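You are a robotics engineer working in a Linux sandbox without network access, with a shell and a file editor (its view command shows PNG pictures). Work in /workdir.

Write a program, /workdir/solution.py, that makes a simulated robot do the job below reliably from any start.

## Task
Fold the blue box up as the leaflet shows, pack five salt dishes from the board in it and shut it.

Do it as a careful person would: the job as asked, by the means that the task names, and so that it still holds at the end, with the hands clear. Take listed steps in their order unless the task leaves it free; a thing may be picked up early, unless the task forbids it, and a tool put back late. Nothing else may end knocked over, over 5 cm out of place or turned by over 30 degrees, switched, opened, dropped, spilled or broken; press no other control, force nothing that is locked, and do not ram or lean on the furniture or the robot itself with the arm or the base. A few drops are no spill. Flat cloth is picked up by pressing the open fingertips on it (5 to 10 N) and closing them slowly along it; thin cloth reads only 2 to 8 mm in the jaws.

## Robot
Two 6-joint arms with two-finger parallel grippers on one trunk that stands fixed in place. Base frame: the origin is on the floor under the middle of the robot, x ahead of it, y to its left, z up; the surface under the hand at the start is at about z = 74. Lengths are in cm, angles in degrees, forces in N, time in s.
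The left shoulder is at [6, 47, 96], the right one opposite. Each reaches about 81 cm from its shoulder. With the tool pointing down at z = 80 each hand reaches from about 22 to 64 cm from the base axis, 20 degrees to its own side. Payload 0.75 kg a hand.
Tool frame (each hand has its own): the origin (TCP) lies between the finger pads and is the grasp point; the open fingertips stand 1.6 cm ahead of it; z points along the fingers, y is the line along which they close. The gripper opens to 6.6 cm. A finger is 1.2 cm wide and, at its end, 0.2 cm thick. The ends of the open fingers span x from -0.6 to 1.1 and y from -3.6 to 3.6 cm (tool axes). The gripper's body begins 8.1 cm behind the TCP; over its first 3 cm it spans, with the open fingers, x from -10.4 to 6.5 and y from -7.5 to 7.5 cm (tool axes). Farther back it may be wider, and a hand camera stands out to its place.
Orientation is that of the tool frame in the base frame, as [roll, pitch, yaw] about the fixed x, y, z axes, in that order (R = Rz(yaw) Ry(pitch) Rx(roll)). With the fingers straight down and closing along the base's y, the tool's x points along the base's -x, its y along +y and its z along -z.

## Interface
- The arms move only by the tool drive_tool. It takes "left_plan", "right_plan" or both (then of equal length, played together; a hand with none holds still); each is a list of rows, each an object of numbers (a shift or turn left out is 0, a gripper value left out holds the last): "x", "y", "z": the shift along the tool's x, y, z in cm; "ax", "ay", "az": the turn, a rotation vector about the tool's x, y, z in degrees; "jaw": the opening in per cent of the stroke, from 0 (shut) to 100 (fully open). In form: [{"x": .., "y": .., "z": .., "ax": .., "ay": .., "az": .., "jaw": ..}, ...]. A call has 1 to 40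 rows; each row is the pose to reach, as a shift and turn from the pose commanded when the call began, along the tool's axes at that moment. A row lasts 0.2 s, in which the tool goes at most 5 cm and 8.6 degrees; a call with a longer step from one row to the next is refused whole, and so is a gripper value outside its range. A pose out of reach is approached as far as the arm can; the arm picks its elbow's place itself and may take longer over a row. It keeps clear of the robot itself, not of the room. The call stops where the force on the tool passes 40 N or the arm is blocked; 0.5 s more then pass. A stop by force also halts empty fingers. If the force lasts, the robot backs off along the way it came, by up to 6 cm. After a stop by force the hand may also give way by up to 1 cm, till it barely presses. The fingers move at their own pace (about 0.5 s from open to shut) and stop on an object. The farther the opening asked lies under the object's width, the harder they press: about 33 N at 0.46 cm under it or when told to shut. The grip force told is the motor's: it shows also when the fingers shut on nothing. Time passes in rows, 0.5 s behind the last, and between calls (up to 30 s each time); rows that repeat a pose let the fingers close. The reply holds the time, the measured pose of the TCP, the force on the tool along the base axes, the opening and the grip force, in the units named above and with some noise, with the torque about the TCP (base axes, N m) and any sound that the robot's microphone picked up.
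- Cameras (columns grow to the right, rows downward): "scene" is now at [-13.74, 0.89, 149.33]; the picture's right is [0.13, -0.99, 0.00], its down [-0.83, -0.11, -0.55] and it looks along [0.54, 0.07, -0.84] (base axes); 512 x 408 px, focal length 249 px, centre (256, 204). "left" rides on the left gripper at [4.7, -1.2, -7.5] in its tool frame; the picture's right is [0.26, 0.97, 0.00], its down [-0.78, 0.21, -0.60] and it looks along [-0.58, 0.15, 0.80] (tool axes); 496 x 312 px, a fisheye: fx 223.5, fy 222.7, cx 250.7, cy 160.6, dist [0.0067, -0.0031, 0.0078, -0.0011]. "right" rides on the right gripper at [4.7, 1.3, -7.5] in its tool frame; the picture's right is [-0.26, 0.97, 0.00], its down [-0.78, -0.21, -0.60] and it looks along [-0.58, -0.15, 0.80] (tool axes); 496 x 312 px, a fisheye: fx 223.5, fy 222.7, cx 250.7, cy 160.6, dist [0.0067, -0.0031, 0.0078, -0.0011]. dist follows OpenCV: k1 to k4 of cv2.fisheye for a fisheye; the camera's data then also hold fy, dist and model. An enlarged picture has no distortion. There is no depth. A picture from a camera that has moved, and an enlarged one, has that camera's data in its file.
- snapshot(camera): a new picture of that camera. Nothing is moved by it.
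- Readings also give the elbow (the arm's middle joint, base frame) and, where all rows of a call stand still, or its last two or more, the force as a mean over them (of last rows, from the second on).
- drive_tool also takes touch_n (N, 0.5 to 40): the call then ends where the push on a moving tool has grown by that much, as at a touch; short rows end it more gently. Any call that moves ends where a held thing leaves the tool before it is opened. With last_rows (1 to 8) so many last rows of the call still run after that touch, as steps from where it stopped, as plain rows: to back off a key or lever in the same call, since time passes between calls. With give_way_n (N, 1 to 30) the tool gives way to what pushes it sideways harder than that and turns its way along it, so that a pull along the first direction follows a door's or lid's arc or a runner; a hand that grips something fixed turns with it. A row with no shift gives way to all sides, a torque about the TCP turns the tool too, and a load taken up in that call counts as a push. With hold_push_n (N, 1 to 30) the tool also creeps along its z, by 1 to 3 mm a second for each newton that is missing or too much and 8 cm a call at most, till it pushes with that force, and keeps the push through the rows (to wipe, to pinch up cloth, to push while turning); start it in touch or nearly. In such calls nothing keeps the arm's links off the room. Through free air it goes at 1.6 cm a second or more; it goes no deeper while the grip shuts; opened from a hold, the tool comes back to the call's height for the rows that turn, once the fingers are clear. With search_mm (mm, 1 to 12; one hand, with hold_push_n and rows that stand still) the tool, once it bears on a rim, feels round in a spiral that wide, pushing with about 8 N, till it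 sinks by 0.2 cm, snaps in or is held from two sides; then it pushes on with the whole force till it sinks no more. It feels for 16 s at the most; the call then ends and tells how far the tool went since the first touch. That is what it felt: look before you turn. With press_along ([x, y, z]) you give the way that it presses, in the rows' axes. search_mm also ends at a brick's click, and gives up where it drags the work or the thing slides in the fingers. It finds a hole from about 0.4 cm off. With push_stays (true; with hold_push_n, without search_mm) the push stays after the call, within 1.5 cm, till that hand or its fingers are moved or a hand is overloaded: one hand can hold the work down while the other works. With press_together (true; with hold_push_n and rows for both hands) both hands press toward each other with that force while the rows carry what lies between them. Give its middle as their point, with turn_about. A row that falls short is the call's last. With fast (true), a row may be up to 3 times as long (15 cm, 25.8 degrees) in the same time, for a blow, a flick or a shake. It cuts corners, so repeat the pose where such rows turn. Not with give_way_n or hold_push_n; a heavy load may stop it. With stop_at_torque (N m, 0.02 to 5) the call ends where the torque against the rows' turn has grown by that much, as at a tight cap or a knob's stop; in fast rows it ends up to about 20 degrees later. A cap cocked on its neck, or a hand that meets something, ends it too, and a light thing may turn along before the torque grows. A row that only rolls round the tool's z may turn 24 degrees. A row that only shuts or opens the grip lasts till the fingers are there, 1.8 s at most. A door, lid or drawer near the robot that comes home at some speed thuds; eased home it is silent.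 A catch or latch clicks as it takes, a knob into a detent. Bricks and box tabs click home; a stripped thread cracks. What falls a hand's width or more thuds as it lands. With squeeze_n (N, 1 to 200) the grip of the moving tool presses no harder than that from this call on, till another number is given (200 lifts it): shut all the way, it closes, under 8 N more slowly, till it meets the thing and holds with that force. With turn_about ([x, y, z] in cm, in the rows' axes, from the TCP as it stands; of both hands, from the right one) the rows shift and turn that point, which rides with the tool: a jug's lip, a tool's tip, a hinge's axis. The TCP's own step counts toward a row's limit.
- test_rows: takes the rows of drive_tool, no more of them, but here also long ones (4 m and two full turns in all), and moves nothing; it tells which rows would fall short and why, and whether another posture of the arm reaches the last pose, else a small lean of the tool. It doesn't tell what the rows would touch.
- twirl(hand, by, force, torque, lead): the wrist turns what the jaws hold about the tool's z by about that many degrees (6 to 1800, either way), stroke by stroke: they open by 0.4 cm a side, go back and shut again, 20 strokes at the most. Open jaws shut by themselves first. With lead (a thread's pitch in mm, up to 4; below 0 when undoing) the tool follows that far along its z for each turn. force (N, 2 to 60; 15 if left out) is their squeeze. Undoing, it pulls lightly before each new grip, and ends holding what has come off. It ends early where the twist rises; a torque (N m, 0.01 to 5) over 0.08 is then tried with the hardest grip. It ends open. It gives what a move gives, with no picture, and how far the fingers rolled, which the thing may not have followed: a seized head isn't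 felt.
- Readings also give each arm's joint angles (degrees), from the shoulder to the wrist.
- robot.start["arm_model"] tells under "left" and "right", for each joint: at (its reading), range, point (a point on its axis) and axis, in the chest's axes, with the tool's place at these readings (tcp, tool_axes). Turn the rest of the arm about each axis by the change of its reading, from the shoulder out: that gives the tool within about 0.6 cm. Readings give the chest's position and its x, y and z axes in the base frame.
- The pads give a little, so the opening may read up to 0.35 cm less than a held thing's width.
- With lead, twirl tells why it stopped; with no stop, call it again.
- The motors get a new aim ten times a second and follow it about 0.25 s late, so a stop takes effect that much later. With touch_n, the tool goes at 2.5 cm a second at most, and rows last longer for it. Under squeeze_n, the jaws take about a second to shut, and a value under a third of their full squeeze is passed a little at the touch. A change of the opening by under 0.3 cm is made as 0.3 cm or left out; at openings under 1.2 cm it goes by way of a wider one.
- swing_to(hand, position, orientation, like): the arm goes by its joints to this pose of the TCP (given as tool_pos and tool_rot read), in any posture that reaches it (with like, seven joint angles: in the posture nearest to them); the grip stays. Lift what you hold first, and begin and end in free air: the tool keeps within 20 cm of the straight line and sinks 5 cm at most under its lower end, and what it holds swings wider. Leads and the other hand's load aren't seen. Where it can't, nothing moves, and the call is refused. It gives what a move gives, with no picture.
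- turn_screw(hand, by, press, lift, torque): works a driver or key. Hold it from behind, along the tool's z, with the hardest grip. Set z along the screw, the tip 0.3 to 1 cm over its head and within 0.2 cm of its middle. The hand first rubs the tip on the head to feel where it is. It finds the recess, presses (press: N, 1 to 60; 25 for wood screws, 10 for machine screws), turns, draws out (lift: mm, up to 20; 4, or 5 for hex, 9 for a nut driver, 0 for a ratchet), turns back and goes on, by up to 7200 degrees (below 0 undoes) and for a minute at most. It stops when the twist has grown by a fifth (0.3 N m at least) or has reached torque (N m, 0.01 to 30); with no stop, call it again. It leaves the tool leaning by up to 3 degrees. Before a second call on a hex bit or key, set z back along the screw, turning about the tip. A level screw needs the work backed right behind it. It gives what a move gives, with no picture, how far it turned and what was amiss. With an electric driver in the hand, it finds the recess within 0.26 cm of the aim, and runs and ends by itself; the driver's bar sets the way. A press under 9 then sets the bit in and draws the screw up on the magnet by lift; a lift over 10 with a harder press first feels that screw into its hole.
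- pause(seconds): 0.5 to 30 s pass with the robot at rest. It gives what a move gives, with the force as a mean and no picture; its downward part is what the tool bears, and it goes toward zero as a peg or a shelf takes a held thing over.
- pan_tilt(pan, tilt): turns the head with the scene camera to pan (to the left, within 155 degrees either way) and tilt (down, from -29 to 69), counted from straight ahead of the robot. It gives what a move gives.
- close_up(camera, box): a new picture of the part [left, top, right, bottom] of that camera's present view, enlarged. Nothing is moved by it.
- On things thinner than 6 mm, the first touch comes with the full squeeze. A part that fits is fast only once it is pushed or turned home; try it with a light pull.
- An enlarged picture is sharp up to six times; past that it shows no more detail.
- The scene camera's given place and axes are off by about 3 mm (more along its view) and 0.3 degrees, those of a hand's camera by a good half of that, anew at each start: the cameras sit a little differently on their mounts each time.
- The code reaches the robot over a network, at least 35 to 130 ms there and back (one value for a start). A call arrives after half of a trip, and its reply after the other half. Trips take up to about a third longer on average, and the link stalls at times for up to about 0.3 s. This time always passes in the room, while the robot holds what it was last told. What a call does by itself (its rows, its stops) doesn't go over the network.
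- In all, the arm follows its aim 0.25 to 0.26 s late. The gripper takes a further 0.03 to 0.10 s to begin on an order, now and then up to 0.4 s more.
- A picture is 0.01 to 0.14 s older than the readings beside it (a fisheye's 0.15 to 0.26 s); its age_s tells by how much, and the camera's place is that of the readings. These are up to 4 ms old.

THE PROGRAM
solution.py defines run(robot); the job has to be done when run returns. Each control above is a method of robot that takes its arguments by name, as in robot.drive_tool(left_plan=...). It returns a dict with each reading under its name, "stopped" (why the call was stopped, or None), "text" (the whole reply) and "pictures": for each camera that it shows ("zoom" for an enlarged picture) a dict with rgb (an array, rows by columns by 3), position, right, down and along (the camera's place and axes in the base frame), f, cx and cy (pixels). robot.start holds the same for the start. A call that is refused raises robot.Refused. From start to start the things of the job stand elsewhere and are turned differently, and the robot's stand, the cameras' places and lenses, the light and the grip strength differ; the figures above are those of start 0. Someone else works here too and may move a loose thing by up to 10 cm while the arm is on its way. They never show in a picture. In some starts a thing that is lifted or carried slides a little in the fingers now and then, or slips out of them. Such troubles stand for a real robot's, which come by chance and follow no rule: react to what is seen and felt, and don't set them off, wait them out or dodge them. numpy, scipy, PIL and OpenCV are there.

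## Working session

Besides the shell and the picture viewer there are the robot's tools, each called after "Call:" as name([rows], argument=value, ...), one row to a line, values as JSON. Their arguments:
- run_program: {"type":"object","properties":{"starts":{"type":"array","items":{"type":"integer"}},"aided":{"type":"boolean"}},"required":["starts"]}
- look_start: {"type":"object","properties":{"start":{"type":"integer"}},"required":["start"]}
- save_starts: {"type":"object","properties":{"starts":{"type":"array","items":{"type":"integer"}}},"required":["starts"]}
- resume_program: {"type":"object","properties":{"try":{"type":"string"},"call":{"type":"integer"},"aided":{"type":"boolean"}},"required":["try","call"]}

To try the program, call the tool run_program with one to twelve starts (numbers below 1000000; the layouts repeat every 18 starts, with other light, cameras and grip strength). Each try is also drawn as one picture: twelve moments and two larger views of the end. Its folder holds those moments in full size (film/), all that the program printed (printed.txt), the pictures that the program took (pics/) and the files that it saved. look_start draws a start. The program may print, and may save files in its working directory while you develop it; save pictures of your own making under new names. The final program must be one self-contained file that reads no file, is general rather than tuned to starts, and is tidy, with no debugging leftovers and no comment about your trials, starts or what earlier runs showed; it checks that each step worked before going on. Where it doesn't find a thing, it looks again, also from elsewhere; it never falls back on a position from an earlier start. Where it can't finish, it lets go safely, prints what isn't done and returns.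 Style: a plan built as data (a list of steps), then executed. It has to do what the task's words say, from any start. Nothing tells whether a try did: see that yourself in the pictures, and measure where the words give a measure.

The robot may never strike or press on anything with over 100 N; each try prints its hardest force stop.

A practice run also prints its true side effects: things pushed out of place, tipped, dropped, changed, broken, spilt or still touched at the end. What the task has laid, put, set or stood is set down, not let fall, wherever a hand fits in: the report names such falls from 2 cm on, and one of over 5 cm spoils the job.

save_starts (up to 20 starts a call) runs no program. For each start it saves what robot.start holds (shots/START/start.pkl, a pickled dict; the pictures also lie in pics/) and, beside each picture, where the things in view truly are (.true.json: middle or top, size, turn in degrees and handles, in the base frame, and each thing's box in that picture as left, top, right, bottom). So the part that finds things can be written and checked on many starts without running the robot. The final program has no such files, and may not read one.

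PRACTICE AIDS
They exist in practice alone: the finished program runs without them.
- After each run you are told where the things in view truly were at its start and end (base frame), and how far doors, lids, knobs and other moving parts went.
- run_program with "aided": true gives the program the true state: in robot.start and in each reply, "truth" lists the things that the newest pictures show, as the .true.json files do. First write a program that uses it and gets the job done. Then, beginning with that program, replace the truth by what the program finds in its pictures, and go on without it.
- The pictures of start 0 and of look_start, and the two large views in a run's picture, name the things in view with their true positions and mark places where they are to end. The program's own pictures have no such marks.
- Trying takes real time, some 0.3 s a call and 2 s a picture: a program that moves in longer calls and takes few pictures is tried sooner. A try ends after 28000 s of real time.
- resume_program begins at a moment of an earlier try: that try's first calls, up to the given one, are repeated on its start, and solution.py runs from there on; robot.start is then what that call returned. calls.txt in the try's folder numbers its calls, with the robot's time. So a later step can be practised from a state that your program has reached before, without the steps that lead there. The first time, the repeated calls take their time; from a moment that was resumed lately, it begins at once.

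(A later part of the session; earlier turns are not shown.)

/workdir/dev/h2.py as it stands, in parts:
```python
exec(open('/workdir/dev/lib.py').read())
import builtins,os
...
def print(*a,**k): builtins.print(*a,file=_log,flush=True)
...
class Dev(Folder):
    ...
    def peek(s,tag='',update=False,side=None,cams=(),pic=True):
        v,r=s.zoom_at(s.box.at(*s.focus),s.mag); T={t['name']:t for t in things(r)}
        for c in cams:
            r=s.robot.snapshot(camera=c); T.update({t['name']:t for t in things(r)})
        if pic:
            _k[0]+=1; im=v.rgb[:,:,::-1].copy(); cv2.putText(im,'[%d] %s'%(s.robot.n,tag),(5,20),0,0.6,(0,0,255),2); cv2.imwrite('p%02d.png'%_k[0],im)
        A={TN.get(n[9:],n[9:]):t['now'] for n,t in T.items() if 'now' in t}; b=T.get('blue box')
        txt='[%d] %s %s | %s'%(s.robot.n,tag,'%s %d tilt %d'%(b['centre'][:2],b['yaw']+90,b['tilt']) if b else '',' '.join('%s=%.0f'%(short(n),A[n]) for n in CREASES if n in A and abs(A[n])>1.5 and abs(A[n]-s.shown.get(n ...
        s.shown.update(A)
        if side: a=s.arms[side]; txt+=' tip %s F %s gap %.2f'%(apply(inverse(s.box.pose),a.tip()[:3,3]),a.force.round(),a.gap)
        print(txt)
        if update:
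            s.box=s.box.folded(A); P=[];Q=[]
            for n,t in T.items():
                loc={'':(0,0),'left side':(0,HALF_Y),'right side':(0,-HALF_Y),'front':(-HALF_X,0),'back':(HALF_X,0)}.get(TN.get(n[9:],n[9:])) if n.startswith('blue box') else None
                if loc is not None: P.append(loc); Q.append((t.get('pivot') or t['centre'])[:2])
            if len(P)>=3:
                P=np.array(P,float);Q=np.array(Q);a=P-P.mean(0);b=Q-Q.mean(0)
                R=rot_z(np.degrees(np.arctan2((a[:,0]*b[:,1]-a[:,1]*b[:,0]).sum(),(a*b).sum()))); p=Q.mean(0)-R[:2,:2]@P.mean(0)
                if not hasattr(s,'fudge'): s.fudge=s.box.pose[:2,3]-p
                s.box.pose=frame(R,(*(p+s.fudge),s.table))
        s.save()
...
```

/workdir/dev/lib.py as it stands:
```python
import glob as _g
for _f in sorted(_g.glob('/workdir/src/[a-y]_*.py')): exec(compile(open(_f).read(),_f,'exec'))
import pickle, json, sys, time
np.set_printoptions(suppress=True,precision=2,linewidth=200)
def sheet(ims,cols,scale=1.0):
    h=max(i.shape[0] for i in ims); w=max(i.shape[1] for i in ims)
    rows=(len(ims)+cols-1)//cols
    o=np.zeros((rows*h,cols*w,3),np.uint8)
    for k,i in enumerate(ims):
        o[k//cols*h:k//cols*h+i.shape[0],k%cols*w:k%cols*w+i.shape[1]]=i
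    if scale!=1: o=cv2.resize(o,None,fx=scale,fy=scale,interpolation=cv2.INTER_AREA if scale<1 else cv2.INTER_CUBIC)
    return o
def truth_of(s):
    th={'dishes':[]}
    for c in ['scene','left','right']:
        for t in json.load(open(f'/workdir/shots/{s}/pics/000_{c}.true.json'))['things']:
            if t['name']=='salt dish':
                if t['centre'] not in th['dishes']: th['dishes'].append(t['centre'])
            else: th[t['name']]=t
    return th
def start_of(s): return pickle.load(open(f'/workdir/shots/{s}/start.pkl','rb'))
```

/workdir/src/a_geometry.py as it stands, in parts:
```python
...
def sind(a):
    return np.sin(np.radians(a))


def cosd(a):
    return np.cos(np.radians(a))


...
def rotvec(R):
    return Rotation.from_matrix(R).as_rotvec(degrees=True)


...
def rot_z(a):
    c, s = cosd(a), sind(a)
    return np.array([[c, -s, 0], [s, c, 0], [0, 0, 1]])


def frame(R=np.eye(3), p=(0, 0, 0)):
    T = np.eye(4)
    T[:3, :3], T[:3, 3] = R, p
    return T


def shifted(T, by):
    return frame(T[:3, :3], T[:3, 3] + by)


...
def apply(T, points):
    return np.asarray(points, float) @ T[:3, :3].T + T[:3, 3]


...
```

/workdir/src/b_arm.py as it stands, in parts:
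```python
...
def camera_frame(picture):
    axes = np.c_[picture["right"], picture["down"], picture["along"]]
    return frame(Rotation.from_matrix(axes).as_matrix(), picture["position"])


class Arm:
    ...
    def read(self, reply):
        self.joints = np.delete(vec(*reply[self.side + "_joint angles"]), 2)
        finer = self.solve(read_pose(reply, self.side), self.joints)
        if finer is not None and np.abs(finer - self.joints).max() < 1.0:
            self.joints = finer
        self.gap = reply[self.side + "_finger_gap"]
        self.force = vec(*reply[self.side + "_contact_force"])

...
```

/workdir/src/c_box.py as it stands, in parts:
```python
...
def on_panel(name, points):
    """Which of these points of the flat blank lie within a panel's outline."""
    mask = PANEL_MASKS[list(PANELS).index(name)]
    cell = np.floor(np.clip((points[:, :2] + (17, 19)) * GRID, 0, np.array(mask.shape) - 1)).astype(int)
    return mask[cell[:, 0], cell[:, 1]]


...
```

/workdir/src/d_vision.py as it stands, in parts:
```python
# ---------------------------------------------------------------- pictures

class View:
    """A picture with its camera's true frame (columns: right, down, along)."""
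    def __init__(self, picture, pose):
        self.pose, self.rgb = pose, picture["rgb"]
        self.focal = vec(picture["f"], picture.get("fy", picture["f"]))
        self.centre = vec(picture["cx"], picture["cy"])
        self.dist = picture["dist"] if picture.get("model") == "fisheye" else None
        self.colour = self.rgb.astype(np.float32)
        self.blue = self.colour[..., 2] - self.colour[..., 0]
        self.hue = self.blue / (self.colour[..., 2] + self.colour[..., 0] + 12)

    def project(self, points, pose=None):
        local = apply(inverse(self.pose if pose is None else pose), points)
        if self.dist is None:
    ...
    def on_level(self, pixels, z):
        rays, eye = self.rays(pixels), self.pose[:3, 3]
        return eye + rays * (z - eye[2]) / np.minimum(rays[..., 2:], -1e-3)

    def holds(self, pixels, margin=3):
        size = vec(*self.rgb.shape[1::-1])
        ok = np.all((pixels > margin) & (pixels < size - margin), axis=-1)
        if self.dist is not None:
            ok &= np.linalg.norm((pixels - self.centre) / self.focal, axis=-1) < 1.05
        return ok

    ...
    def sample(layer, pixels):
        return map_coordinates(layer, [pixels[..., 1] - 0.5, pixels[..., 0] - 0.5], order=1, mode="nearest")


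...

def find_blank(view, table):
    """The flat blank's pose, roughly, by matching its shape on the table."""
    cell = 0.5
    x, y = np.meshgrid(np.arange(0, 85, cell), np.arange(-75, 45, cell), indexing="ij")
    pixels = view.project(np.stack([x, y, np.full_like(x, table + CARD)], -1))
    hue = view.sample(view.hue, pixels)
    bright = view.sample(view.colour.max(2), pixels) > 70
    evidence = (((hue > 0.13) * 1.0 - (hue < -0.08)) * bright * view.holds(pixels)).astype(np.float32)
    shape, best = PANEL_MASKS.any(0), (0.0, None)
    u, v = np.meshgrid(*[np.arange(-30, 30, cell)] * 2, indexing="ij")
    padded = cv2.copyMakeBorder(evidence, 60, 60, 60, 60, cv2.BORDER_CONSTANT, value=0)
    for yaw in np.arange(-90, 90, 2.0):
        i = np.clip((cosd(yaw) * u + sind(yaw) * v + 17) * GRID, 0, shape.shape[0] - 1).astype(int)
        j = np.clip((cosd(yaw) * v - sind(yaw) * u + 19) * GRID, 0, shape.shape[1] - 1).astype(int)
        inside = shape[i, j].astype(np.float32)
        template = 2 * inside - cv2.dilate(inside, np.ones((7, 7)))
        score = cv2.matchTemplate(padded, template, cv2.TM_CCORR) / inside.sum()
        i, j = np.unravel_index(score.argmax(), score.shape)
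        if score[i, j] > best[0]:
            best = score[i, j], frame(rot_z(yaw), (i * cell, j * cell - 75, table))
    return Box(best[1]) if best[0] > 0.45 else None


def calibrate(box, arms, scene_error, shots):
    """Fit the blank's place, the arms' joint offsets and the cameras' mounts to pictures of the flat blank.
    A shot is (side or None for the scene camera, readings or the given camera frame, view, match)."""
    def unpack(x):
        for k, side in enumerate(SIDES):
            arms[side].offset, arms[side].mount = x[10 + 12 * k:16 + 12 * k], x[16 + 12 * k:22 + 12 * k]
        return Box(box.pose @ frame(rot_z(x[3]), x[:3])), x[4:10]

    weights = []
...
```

View /workdir/v/a.png

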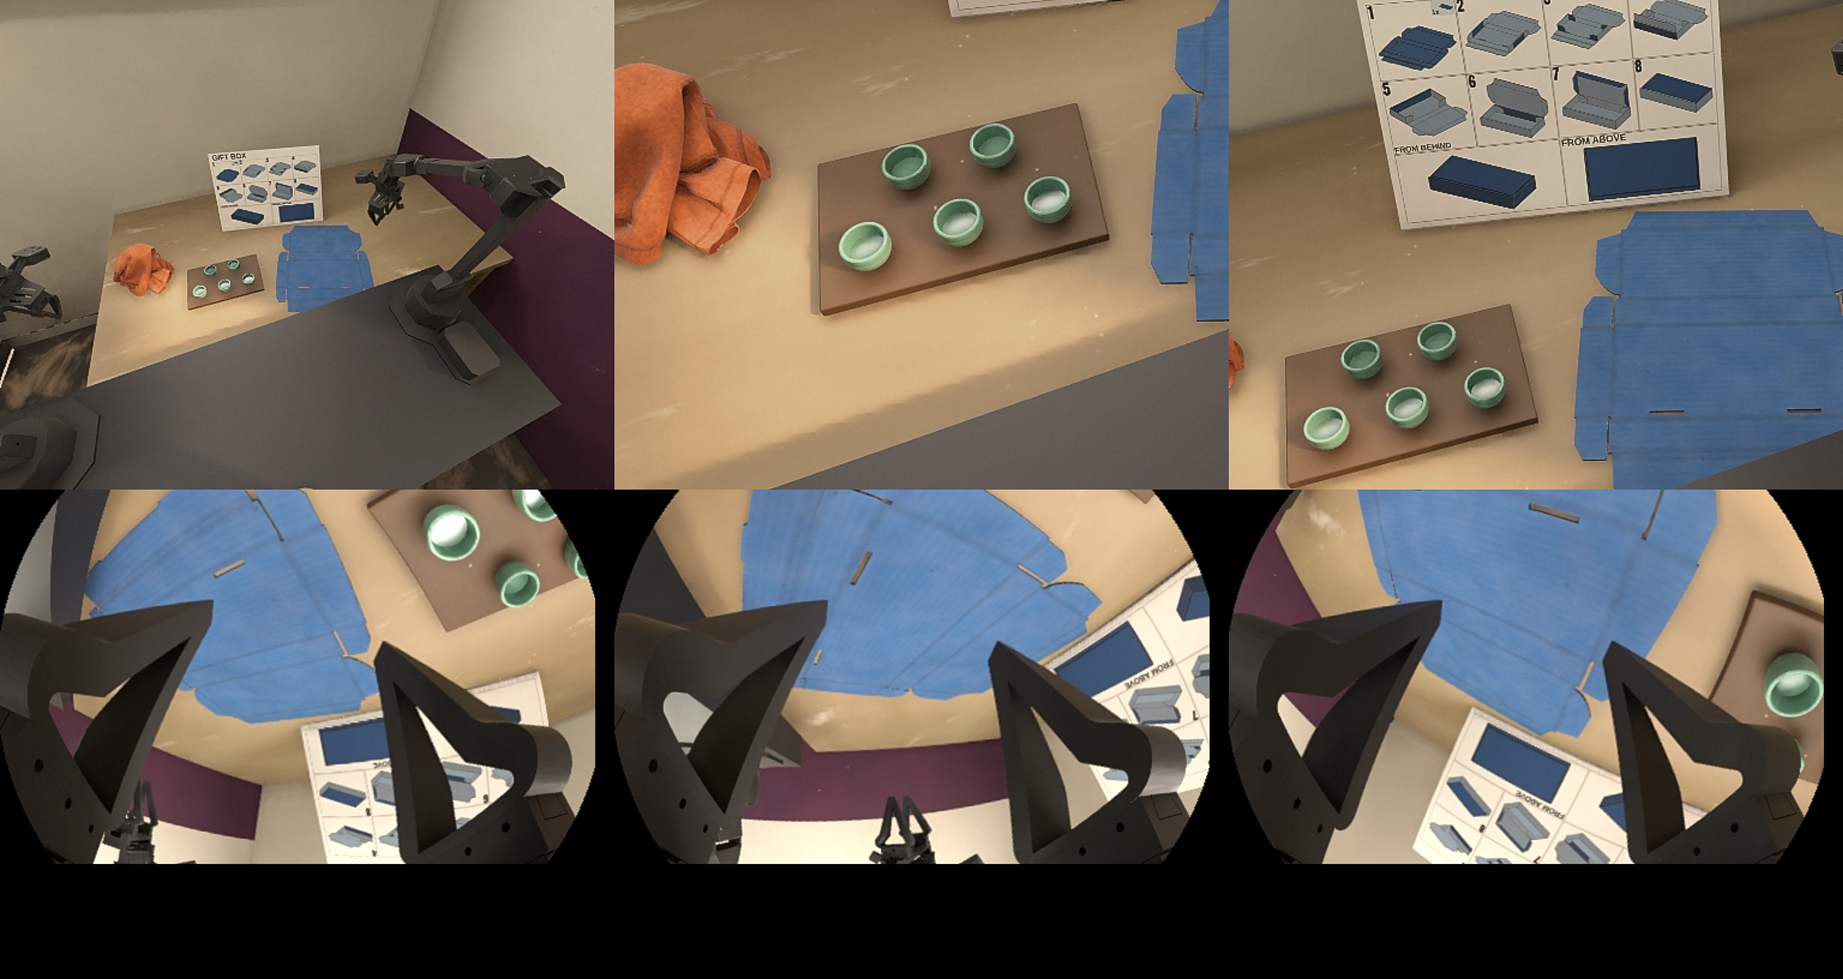

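```bash
cd /workdir; python3 - <<'E'
p='/workdir/src/d_vision.py'; s=open(p).read()
a=s.index('def find_blank'); b=s.index('def calibrate')
s=s[:a]+'''CELL, MAP_CORNER = 0.5, vec(0, -75)
MAP = np.stack(np.meshgrid(np.arange(0, 95, CELL), np.arange(-75, 55, CELL), indexing="ij"), -1)


def top_view(view, layer, z):
    """A layer of a picture laid out on the map of the level z, zero where the picture ends."""
    pixels = view.project(np.dstack([MAP, np.full(MAP.shape[:2], z)]))
    return (view.sample(layer.astype(np.float32), pixels) * view.holds(pixels)).astype(np.float32)


def match_shape(evidence, inside, yaws, rim, allowed=1.0):
    """Where a shape covers the most evidence and the band around it the least: the mean evidence, and its frame."""
    u, v = np.meshgrid(*[np.arange(-30, 30, CELL)] * 2, indexing="ij")
    padded, best = np.pad(evidence, len(u) // 2), (-np.inf, None)
    for yaw in yaws:
        shape = inside(cosd(yaw) * u + sind(yaw) * v, cosd(yaw) * v - sind(yaw) * u).astype(np.float32)
        band = cv2.dilate(shape, np.ones((2 * rim + 1,) * 2)) - shape
        template = shape / shape.sum() - band / band.sum()
        score = cv2.matchTemplate(padded, template, cv2.TM_CCORR)[:-1, :-1] * allowed
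        cell = np.unravel_index(score.argmax(), score.shape)
        if score[cell] > best[0]:
            best = score[cell], frame(rot_z(yaw), (*MAP[cell], 0))
    return best


def find_blank(view, table):
    """The flat blank, roughly."""
    def blank(x, y):
        return np.any([on_panel(name, np.c_[x.ravel(), y.ravel()]) for name in PANELS], 0).reshape(x.shape)

    score, pose = match_shape(top_view(view, view.card * 1.0 - view.ground, table + CARD), blank, range(-90, 90, 2), 3)
    return Box(shifted(pose, table * Z_AXIS)) if score > 0.7 else None


DISH_RADIUS, DISH_HEIGHT = 2.05, 2.4
BOARD_SIZE, LEAFLET_WIDTH, LEAFLET_SLOPE = vec(16, 25, 1.2), 36.0, 0.25


def dish_blobs(view):
    """The outlines of the green things in a picture."""
    red, green, blue = np.moveaxis(view.colour, 2, 0)
    mask = ((green > 1.04 * red + 3) & (green > 0.97 * blue) & (view.hue < 0.22) & (green > 35)).astype(np.uint8)
    outlines = cv2.findContours(cv2.morphologyEx(mask, cv2.MORPH_CLOSE, np.ones((3, 3))), cv2.RETR_EXTERNAL,
                                cv2.CHAIN_APPROX_NONE)[0]
    return [outline for outline in outlines if len(outline) > 12]


def find_dishes(view, level):
    """The middles of the undersides of the dishes that stand on this level."""
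    dishes = []
    for outline in dish_blobs(view):
        hull = cv2.convexHull(outline)
        ring = view.on_level(hull[:, 0] + 0.5, level + 0.72 * DISH_HEIGHT)[:, :2].astype(np.float32)
        moments = cv2.moments(ring)
        if 0.6 < moments["m00"] / (np.pi * DISH_RADIUS ** 2) < 1.6 and cv2.contourArea(outline) > 0.6 * cv2.contourArea(hull):
            dishes.append(vec(moments["m10"] / moments["m00"], moments["m01"] / moments["m00"], level))
    return dishes


def find_board(view, table, dishes):
    """The frame of the board's top: a dark oblong under the dishes."""
    darkness = top_view(view, 3 - np.log(view.colour[..., 1] + 10), table + BOARD_SIZE[2])
    near = np.linalg.norm(MAP - np.median(dishes, 0)[:2], axis=2)
    darkness = np.clip(darkness - np.median(darkness[near < 8]), -0.5, 0.1)
    _, pose = match_shape(darkness, lambda x, y: (abs(x) < BOARD_SIZE[0] / 2) & (abs(y) < BOARD_SIZE[1] / 2),
                          range(0, 180, 2), 2, near < 7)
    return shifted(pose, (table + BOARD_SIZE[2]) * Z_AXIS)


def find_leaflet(view, table, beyond):
    """The frame of the leaflet's lower edge: where the table's colour ends, past x = beyond."""
    hue = top_view(view, view.hue, table)
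    plain = np.median(hue[(hue < -0.08) & (MAP[..., 0] > 25) & (MAP[..., 0] < 55) & (np.abs(MAP[..., 1] + 20) < 35)])
    pale = np.clip((hue - plain) / 0.12, 0, 1).astype(np.float32)
    _, pose = match_shape(pale, lambda x, y: (x > 0) & (x < 6) & (abs(y) < LEAFLET_WIDTH / 2), range(-40, 40, 2), 4,
                          (MAP[..., 0] > beyond) & (MAP[..., 0] < 76) & (np.abs(MAP[..., 1] + 10) < 25))
    return shifted(pose, table * Z_AXIS)


'''+s[b:]
s=s.replace('''        self.hue = self.blue / (self.colour[..., 2] + self.colour[..., 0] + 12)
''','''        self.hue = self.blue / (self.colour[..., 2] + self.colour[..., 0] + 12)
        bright = self.colour.max(2) > 70
        self.card, self.ground = (self.hue > 0.13) & bright, (self.hue < -0.08) & bright
''')
open(p,'w').write(s)
E
cat > /tmp/a.py <<'E'
exec(open('/workdir/dev/lib.py').read())
ims=[]
for s in range(18):
    p=start_of(s)['pictures']['scene']; v=View(p,camera_frame(p)); t=truth_of(s)
    b=find_blank(v,74.0); D=find_dishes(v,75.2); B=find_board(v,74.0,D); L=find_leaflet(v,74.0,50)
    e=[min(np.linalg.norm(d[:2]-x[:2]) for x in t['dishes']) for d in D]
    print(s,b.pose[:2,3]-t['blue box']['centre'][:2],np.round(e,1),B[:2,3]-t.get('board',{'centre':[0,0]})['centre'][:2],L[:2,3],rotvec(L[:3,:3])[2].round())
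    pix=v.project(np.dstack([MAP,np.full(MAP.shape[:2],74.0)])).astype(np.float32)
    im=cv2.remap(v.rgb[:,:,::-1],pix[...,0]-.5,pix[...,1]-.5,1); im=cv2.resize(im,None,fx=2,fy=2)
    def px(P): P=v.on_level(v.project(P),74.0); return ((P[:,:2]-MAP_CORNER)/CELL*2+.5)[:,::-1].astype(np.int32)
    cv2.polylines(im,[px(apply(B,[(8,12.5,0),(8,-12.5,0),(-8,-12.5,0),(-8,12.5,0)]))],1,(0,0,255),1)
    cv2.polylines(im,[px(apply(L,[(0,18,0),(0,-18,0),(5,-18,20),(5,18,20)]))],1,(0,0,255),1)
    im=im[::-1,::-1][:300,60:440].copy(); cv2.putText(im,str(s),(5,20),0,0.7,(0,0,255),2); ims.append(im)
cv2.imwrite('/workdir/v/a.png',sheet(ims,5))
E
python3 /tmp/a.py
```

```text
0 [0.7 0.5] [0.2 0.2 0.1 0.3 0.2] [-0.5 -0.1] [ 63.5 -16.5] -14.0
1 [0.5 0.1] [ 0.3  0.4  0.3  0.2  0.3 35.3] [-0.5  0.3] [62.5 -2. ] 0.0
2 [ 0.4 -0.2] [0.3 0.2 0.3 0.2 0.4] [-0.7 -0.2] [68.5 -3.5] 10.0
3 [0.7 0.5] [0.8 0.9] [-0.1  0.7] [ 50.5 -16. ] 16.0
4 [-0.2  0. ] [0.4 0.2 0.5 0.4 0.5] [53.5  2.5] [ 72.5 -14.5] -6.0
5 [1.1 0.7] [0.8 0.8 0.9 0.8 1. ] [42. 18.] [51.5 -0.5] 20.0
6 [ 1.6 -0.6] [0.9 0.7 0.7 0.8 0.7] [-0.2 -0.8] [ 65.  -14.5] -2.0
7 [-0.5 -0.2] [0.6 0.6 0.6 0.7 0.6] [-0.7 -0.2] [ 68.5 -10. ] -6.0
8 [-0.4  0.3] [ 0.7  0.7  0.8  0.9  0.9 81. ] [-1.3 -0.3] [ 63. -19.] 10.0
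9 [-0.1 -0.6] [ 0.9  1.   1.   1.   1.5 66.2] [47.   7.5] [ 63.  -23.5] 12.0
10 [-0.1  0. ] [0.3 0.2 0.5 0.4] [-0.7 -0.2] [ 63.5 -12.5] -12.0
11 [-0.2 -0.7] [ 0.8  0.7  0.7  0.8  0.9 36.6] [-0.8 -0.9] [63.  -8.5] 8.0
12 [ 0.6 -0.4] [0.4 0.5 0.4 0.5 0.6] [-0.3 -0.3] [ 63.5 -13.5] 2.0
13 [0.1 0.4] [0.3 0.6 0.5] [42.5 21.5] [ 61. -16.] -4.0
14 [-0.6  0.1] [0.6 0.6 0.7 0.7] [-1.3 -0.3] [ 66.5 -18.5] 8.0
15 [-0.5  0.7] [0.9 0.9 0.9 0.9 0.9] [-0.8  0.6] [ 62.5 -22. ] -6.0
16 [0.1 0.2] [0.3 0.4 0.6 0.6 0.5] [-1.  -0.2] [ 61. -12.] -10.0
17 [1.2 0. ] [0.3 0.2 0.3 0.2 0.3] [-0.4 -0.1] [69.  -9.5] 2.0
```

View /workdir/v/a.png

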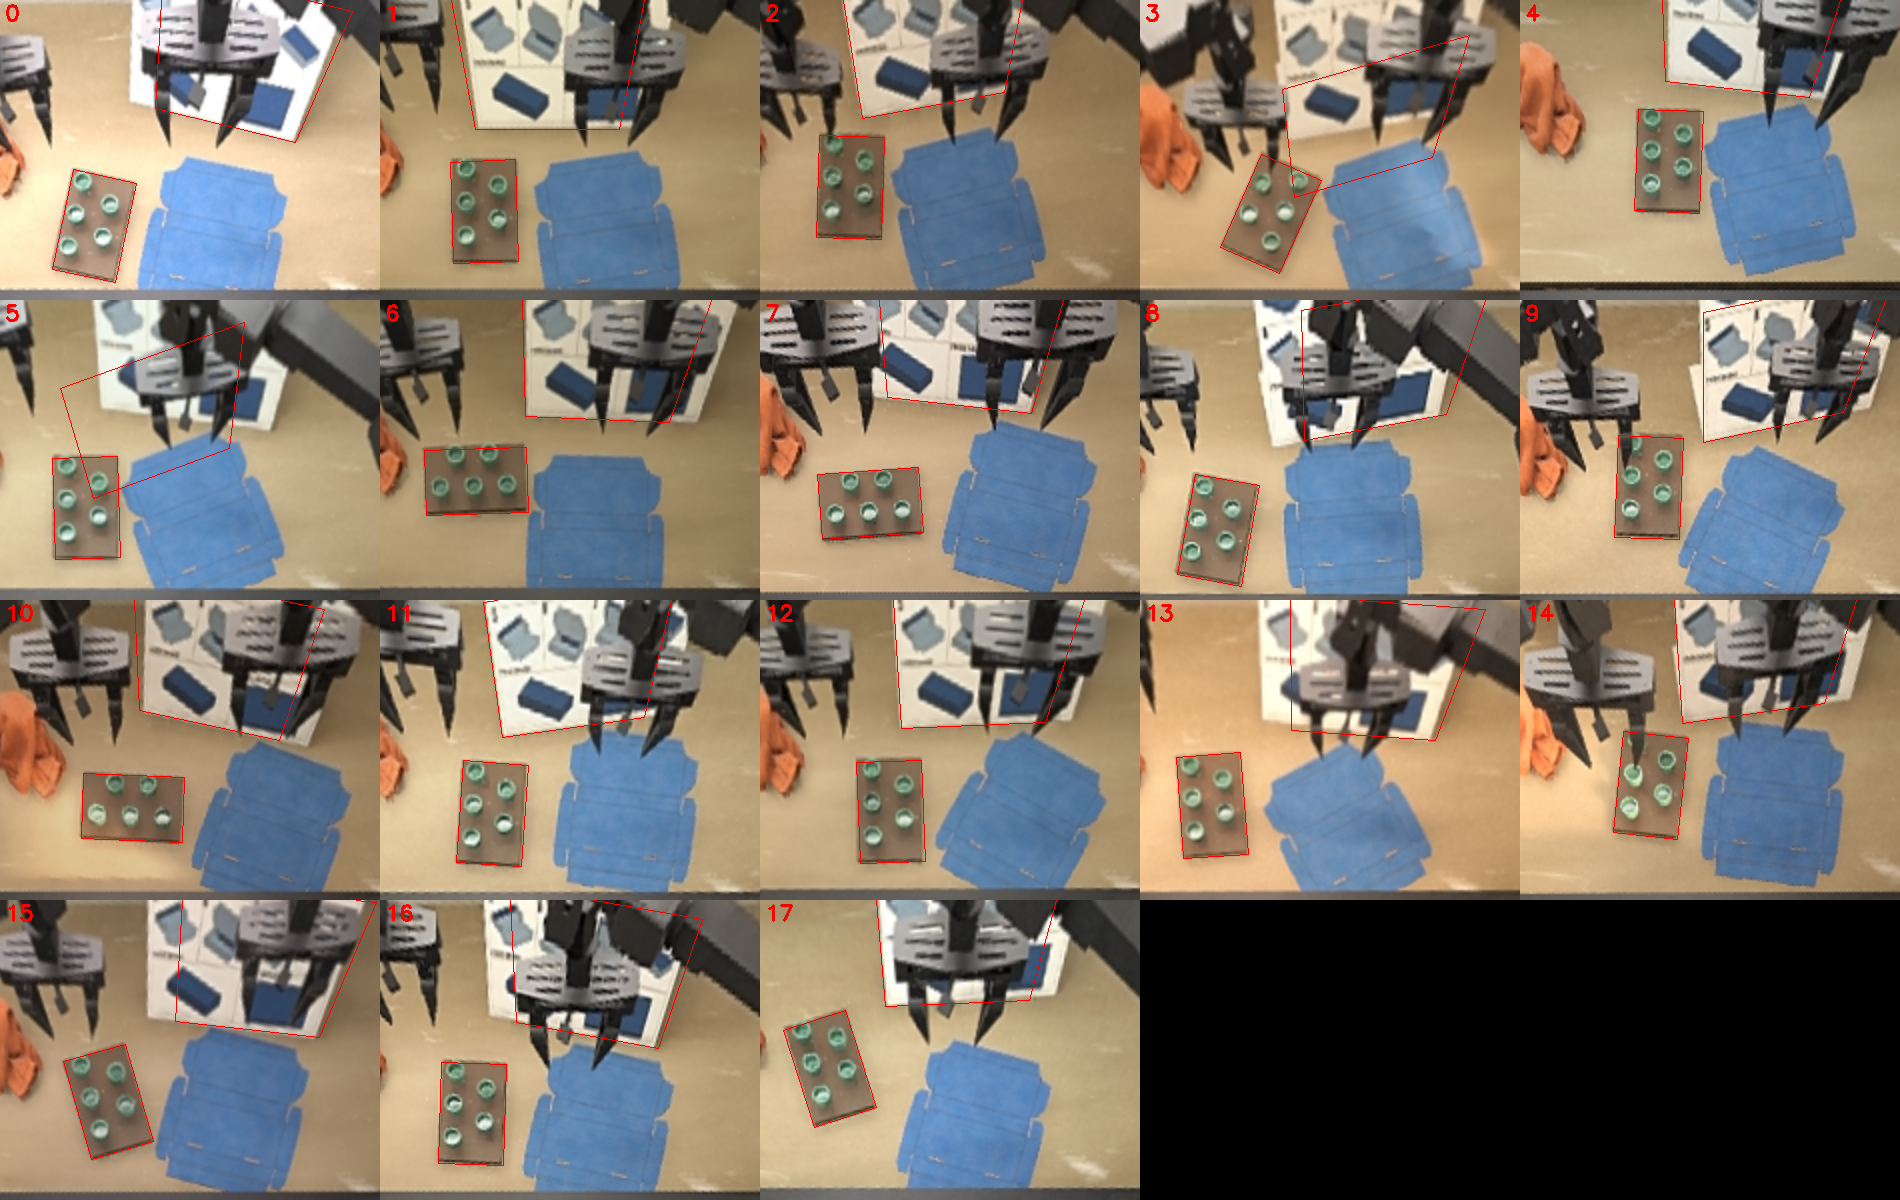

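```bash
cd /workdir; cat > /tmp/b.py <<'E'
exec(open('/workdir/dev/lib.py').read())
for s in range(18):
    p=start_of(s)['pictures']['scene']; v=View(p,camera_frame(p)); t=truth_of(s)
    L=np.log(v.colour+4); a=L[...,1]-L[...,0]; b=L[...,2]-L[...,1]
    bx=find_blank(v,74.0); D=find_dishes(v,75.2); off=np.mean([d[:2]-min(t['dishes'],key=lambda x:np.linalg.norm(d[:2]-x[:2]))[:2] for d in D if min(np.linalg.norm(d[:2]-x[:2]) for x in t['dishes'])<3],0)
    def at(P): u=v.project(np.array(P,float)); return v.sample(a,u),v.sample(b,u),v.sample(v.colour.max(2),u)
    ta,tb,tv=[np.median(x) for x in at([(x,y,74) for x in range(28,55,2) for y in range(-55,-48)])]
    da,db,dv=at([(d[0]+off[0]+r*cosd(k),d[1]+off[1]+r*sind(k),77.0) for d in t['dishes'] for r in(.6,1.3) for k in range(0,360,45)])
    ca,cb,cv=[np.median(x) for x in at([bx.at(x,y,0) for x in range(-5,15,2) for y in range(-9,9,3)])]
    ga,gb,gv=[np.median(x) for x in at([(8,y,83.3) for y in range(-20,20,3)])]
    print(s,'table %.2f %.2f %d | card %.2f %.2f %d| grey %.2f %.2f %d| dish a'%(ta,tb,tv,ca,cb,cv,ga,gb,gv),np.percentile(da,[10,50,90]),'b',np.percentile(db,[10,50,90]),'a-b',np.percentile(da-db,[10,50]))
E
python3 /tmp/b.py
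```

```text
0 table -0.14 -0.21 230 | card 0.33 0.32 240| grey -0.03 0.02 136| dish a [0.02 0.16 0.36] b [-0.15 -0.07 -0.  ] a-b [0.02 0.23]
1 table -0.15 -0.34 162 | card 0.33 0.25 155| grey -0.04 -0.08 87| dish a [0.09 0.22 0.35] b [-0.31 -0.2  -0.11] a-b [0.21 0.43]
2 table -0.19 -0.34 150 | card 0.29 0.26 141| grey -0.08 -0.08 80| dish a [0.04 0.18 0.26] b [-0.33 -0.2  -0.1 ] a-b [0.15 0.39]
3 table -0.19 -0.34 188 | card 0.27 0.21 167| grey -0.09 -0.11 102| dish a [0.02 0.12 0.18] b [-0.27 -0.18 -0.09] a-b [0.1  0.31]
4 table -0.12 -0.26 175 | card 0.36 0.28 178| grey -0.02 -0.02 103| dish a [0.19 0.27 0.41] b [-0.26 -0.17 -0.11] a-b [0.3  0.44]
5 table -0.12 -0.26 181 | card 0.37 0.29 191| grey -0.01 -0.02 98| dish a [0.09 0.22 0.35] b [-0.22 -0.13 -0.04] a-b [0.14 0.36]
6 table -0.15 -0.34 144 | card 0.34 0.25 144| grey -0.03 -0.08 80| dish a [0.21 0.26 0.37] b [-0.32 -0.23 -0.19] a-b [0.39 0.49]
7 table -0.16 -0.27 170 | card 0.32 0.28 163| grey -0.06 -0.03 99| dish a [0.05 0.16 0.39] b [-0.26 -0.12 -0.06] a-b [0.11 0.29]
8 table -0.15 -0.30 183 | card 0.33 0.27 181| grey -0.04 -0.05 106| dish a [0.08 0.19 0.44] b [-0.27 -0.14 -0.07] a-b [0.15 0.33]
9 table -0.16 -0.29 186 | card 0.32 0.27 187| grey -0.05 -0.05 104| dish a [0.11 0.21 0.36] b [-0.27 -0.18 -0.11] a-b [0.22 0.4 ]
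10 table -0.17 -0.30 155 | card 0.29 0.27 139| grey -0.09 -0.06 94| dish a [0.03 0.12 0.21] b [-0.28 -0.16 -0.07] a-b [0.1 0.3]
11 table -0.13 -0.28 184 | card 0.34 0.26 179| grey -0.03 -0.04 107| dish a [0.06 0.19 0.36] b [-0.26 -0.14 -0.04] a-b [0.1  0.33]
12 table -0.14 -0.30 170 | card 0.34 0.26 162| grey -0.03 -0.06 101| dish a [0.08 0.19 0.33] b [-0.27 -0.16 -0.08] a-b [0.16 0.35]
13 table -0.23 -0.35 197 | card 0.25 0.22 176| grey -0.13 -0.10 118| dish a [0.02 0.12 0.2 ] b [-0.31 -0.2  -0.11] a-b [0.12 0.31]
14 table -0.18 -0.31 166 | card 0.30 0.28 150| grey -0.07 -0.07 105| dish a [-0.11  0.16  0.26] b [-0.29 -0.2  -0.12] a-b [0.05 0.35]
15 table -0.16 -0.27 156 | card 0.32 0.31 161| grey -0.05 -0.01 89| dish a [0.07 0.21 0.3 ] b [-0.2  -0.14 -0.06] a-b [0.13 0.34]
16 table -0.15 -0.30 176 | card 0.33 0.27 175| grey -0.04 -0.05 100| dish a [0.06 0.19 0.49] b [-0.35 -0.15 -0.06] a-b [0.12 0.33]
17 table -0.12 -0.28 180 | card 0.36 0.30 189| grey -0.00 -0.02 106| dish a [0.18 0.3  0.48] b [-0.27 -0.17 -0.12] a-b [0.31 0.46]
```

```bash
cd /workdir; python3 - <<'E'
p='/workdir/src/d_vision.py'; s=open(p).read()
s=s.replace('''    red, green, blue = np.moveaxis(view.colour, 2, 0)
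    mask = ((green > 1.04 * red + 3) & (green > 0.97 * blue) & (view.hue < 0.22) & (green > 35)).astype(np.uint8)
''','''    red, green, blue = np.moveaxis(np.log(view.colour + 4), 2, 0)
    cool, pure = green - red, 2 * green - red - blue
    mask = ((cool > np.median(cool[view.ground]) + 0.17) & (pure > 0.15) & (green > 3.6)).astype(np.uint8)
''')
s=s.replace('36.0, 0.25','42.0, 0.25')
s=s.replace('''    pale = np.clip((hue - plain) / 0.12, 0, 1).astype(np.float32)
''','''    pale = np.interp(hue, (plain, plain + 0.12, 0.08, 0.16), (0, 1, 1, 0.2)).astype(np.float32)
''')
s=s.replace("def find_leaflet(view, table, beyond):","def find_leaflet(view, table):").replace(", past x = beyond.",".").replace("MAP[..., 0] > beyond","MAP[..., 0] > 45")
open(p,'w').write(s)
E
sed -i 's/find_leaflet(v,74.0,50)/find_leaflet(v,74.0)/; s/(0,18,0),(0,-18,0),(5,-18,20),(5,18,20)/(0,21,0),(0,-21,0),(5,-21,20),(5,21,20)/' /tmp/a.py; sed -i 's/^ims=\[\]/ims=[];R={}/; s/^    pix=v.project/    R[s]=(b,D,B,L)\n    pix=v.project/' /tmp/a.py; echo "pickle.dump({s:(R[s][2],R[s][3]) for s in R},open('/workdir/dev/layouts.pkl','wb'))" >> /tmp/a.py; python3 /tmp/a.py
```

```text
0 [0.7 0.5] [0.2 0.1 0.3 0.2] [-0.5 -0.1] [ 64. -13.] -14.0
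1 [0.5 0.1] [0.3 0.4 0.3 0.2 0.3] [-0.5  0.3] [62.5 -5. ] 0.0
2 [ 0.4 -0.2] [0.4 0.3 0.3 0.3 0.4] [-0.7 -0.2] [69.  -6.5] 10.0
3 [0.7 0.5] [1.  0.8 0.8] [-0.1  0.7] [ 63.  -18.5] 8.0
4 [-0.2  0. ] [0.4 0.2 0.5 0.5 0.6] [53.5  2.5] [ 72.5 -13.5] -6.0
5 [1.1 0.7] [0.7 0.8 0.7 0.8 0.9] [42. 18.] [64.5 -7. ] -8.0
6 [ 1.6 -0.6] [0.8 0.7 0.7 0.8 0.7] [-0.2 -0.8] [ 65. -18.] -2.0
7 [-0.5 -0.2] [0.7 0.6 0.6 0.7 0.7] [-0.7 -0.2] [68.5 -6. ] -6.0
8 [-0.4  0.3] [0.7 0.8 1.  1.  1. ] [-1.3 -0.3] [ 61.5 -14. ] 10.0
9 [-0.1 -0.6] [1.1 1.1 1.  1.2] [47.   7.5] [ 63. -27.] 10.0
10 [-0.1  0. ] [0.5 0.5] [-0.7 -0.2] [ 61.5 -16. ] -18.0
11 [-0.2 -0.7] [0.9 0.9 1. ] [-0.8 -0.9] [61.5 -3.5] 0.0
12 [ 0.6 -0.4] [0.4 0.3 0.3 0.4 0.4] [-0.3 -0.3] [ 63.5 -16.5] 2.0
13 [0.1 0.4] [0.2 0.6 0.4 0.4 0.5] [42.5 21.5] [ 62.  -11.5] -8.0
14 [-0.6  0.1] [0.7 0.7 0.7 0.7] [-1.3 -0.3] [ 67. -22.] 8.0
15 [-0.5  0.7] [0.9 0.9 0.9 0.9] [-0.8  0.6] [ 61.5 -16.5] -14.0
16 [0.1 0.2] [0.5 0.4 0.7 0.6 0.7] [-1.  -0.2] [60.5 -6.5] -18.0
17 [1.2 0. ] [0.3 0.2 0.3 0.2 0.3] [-0.4 -0.1] [ 69.  -13.5] 4.0
```

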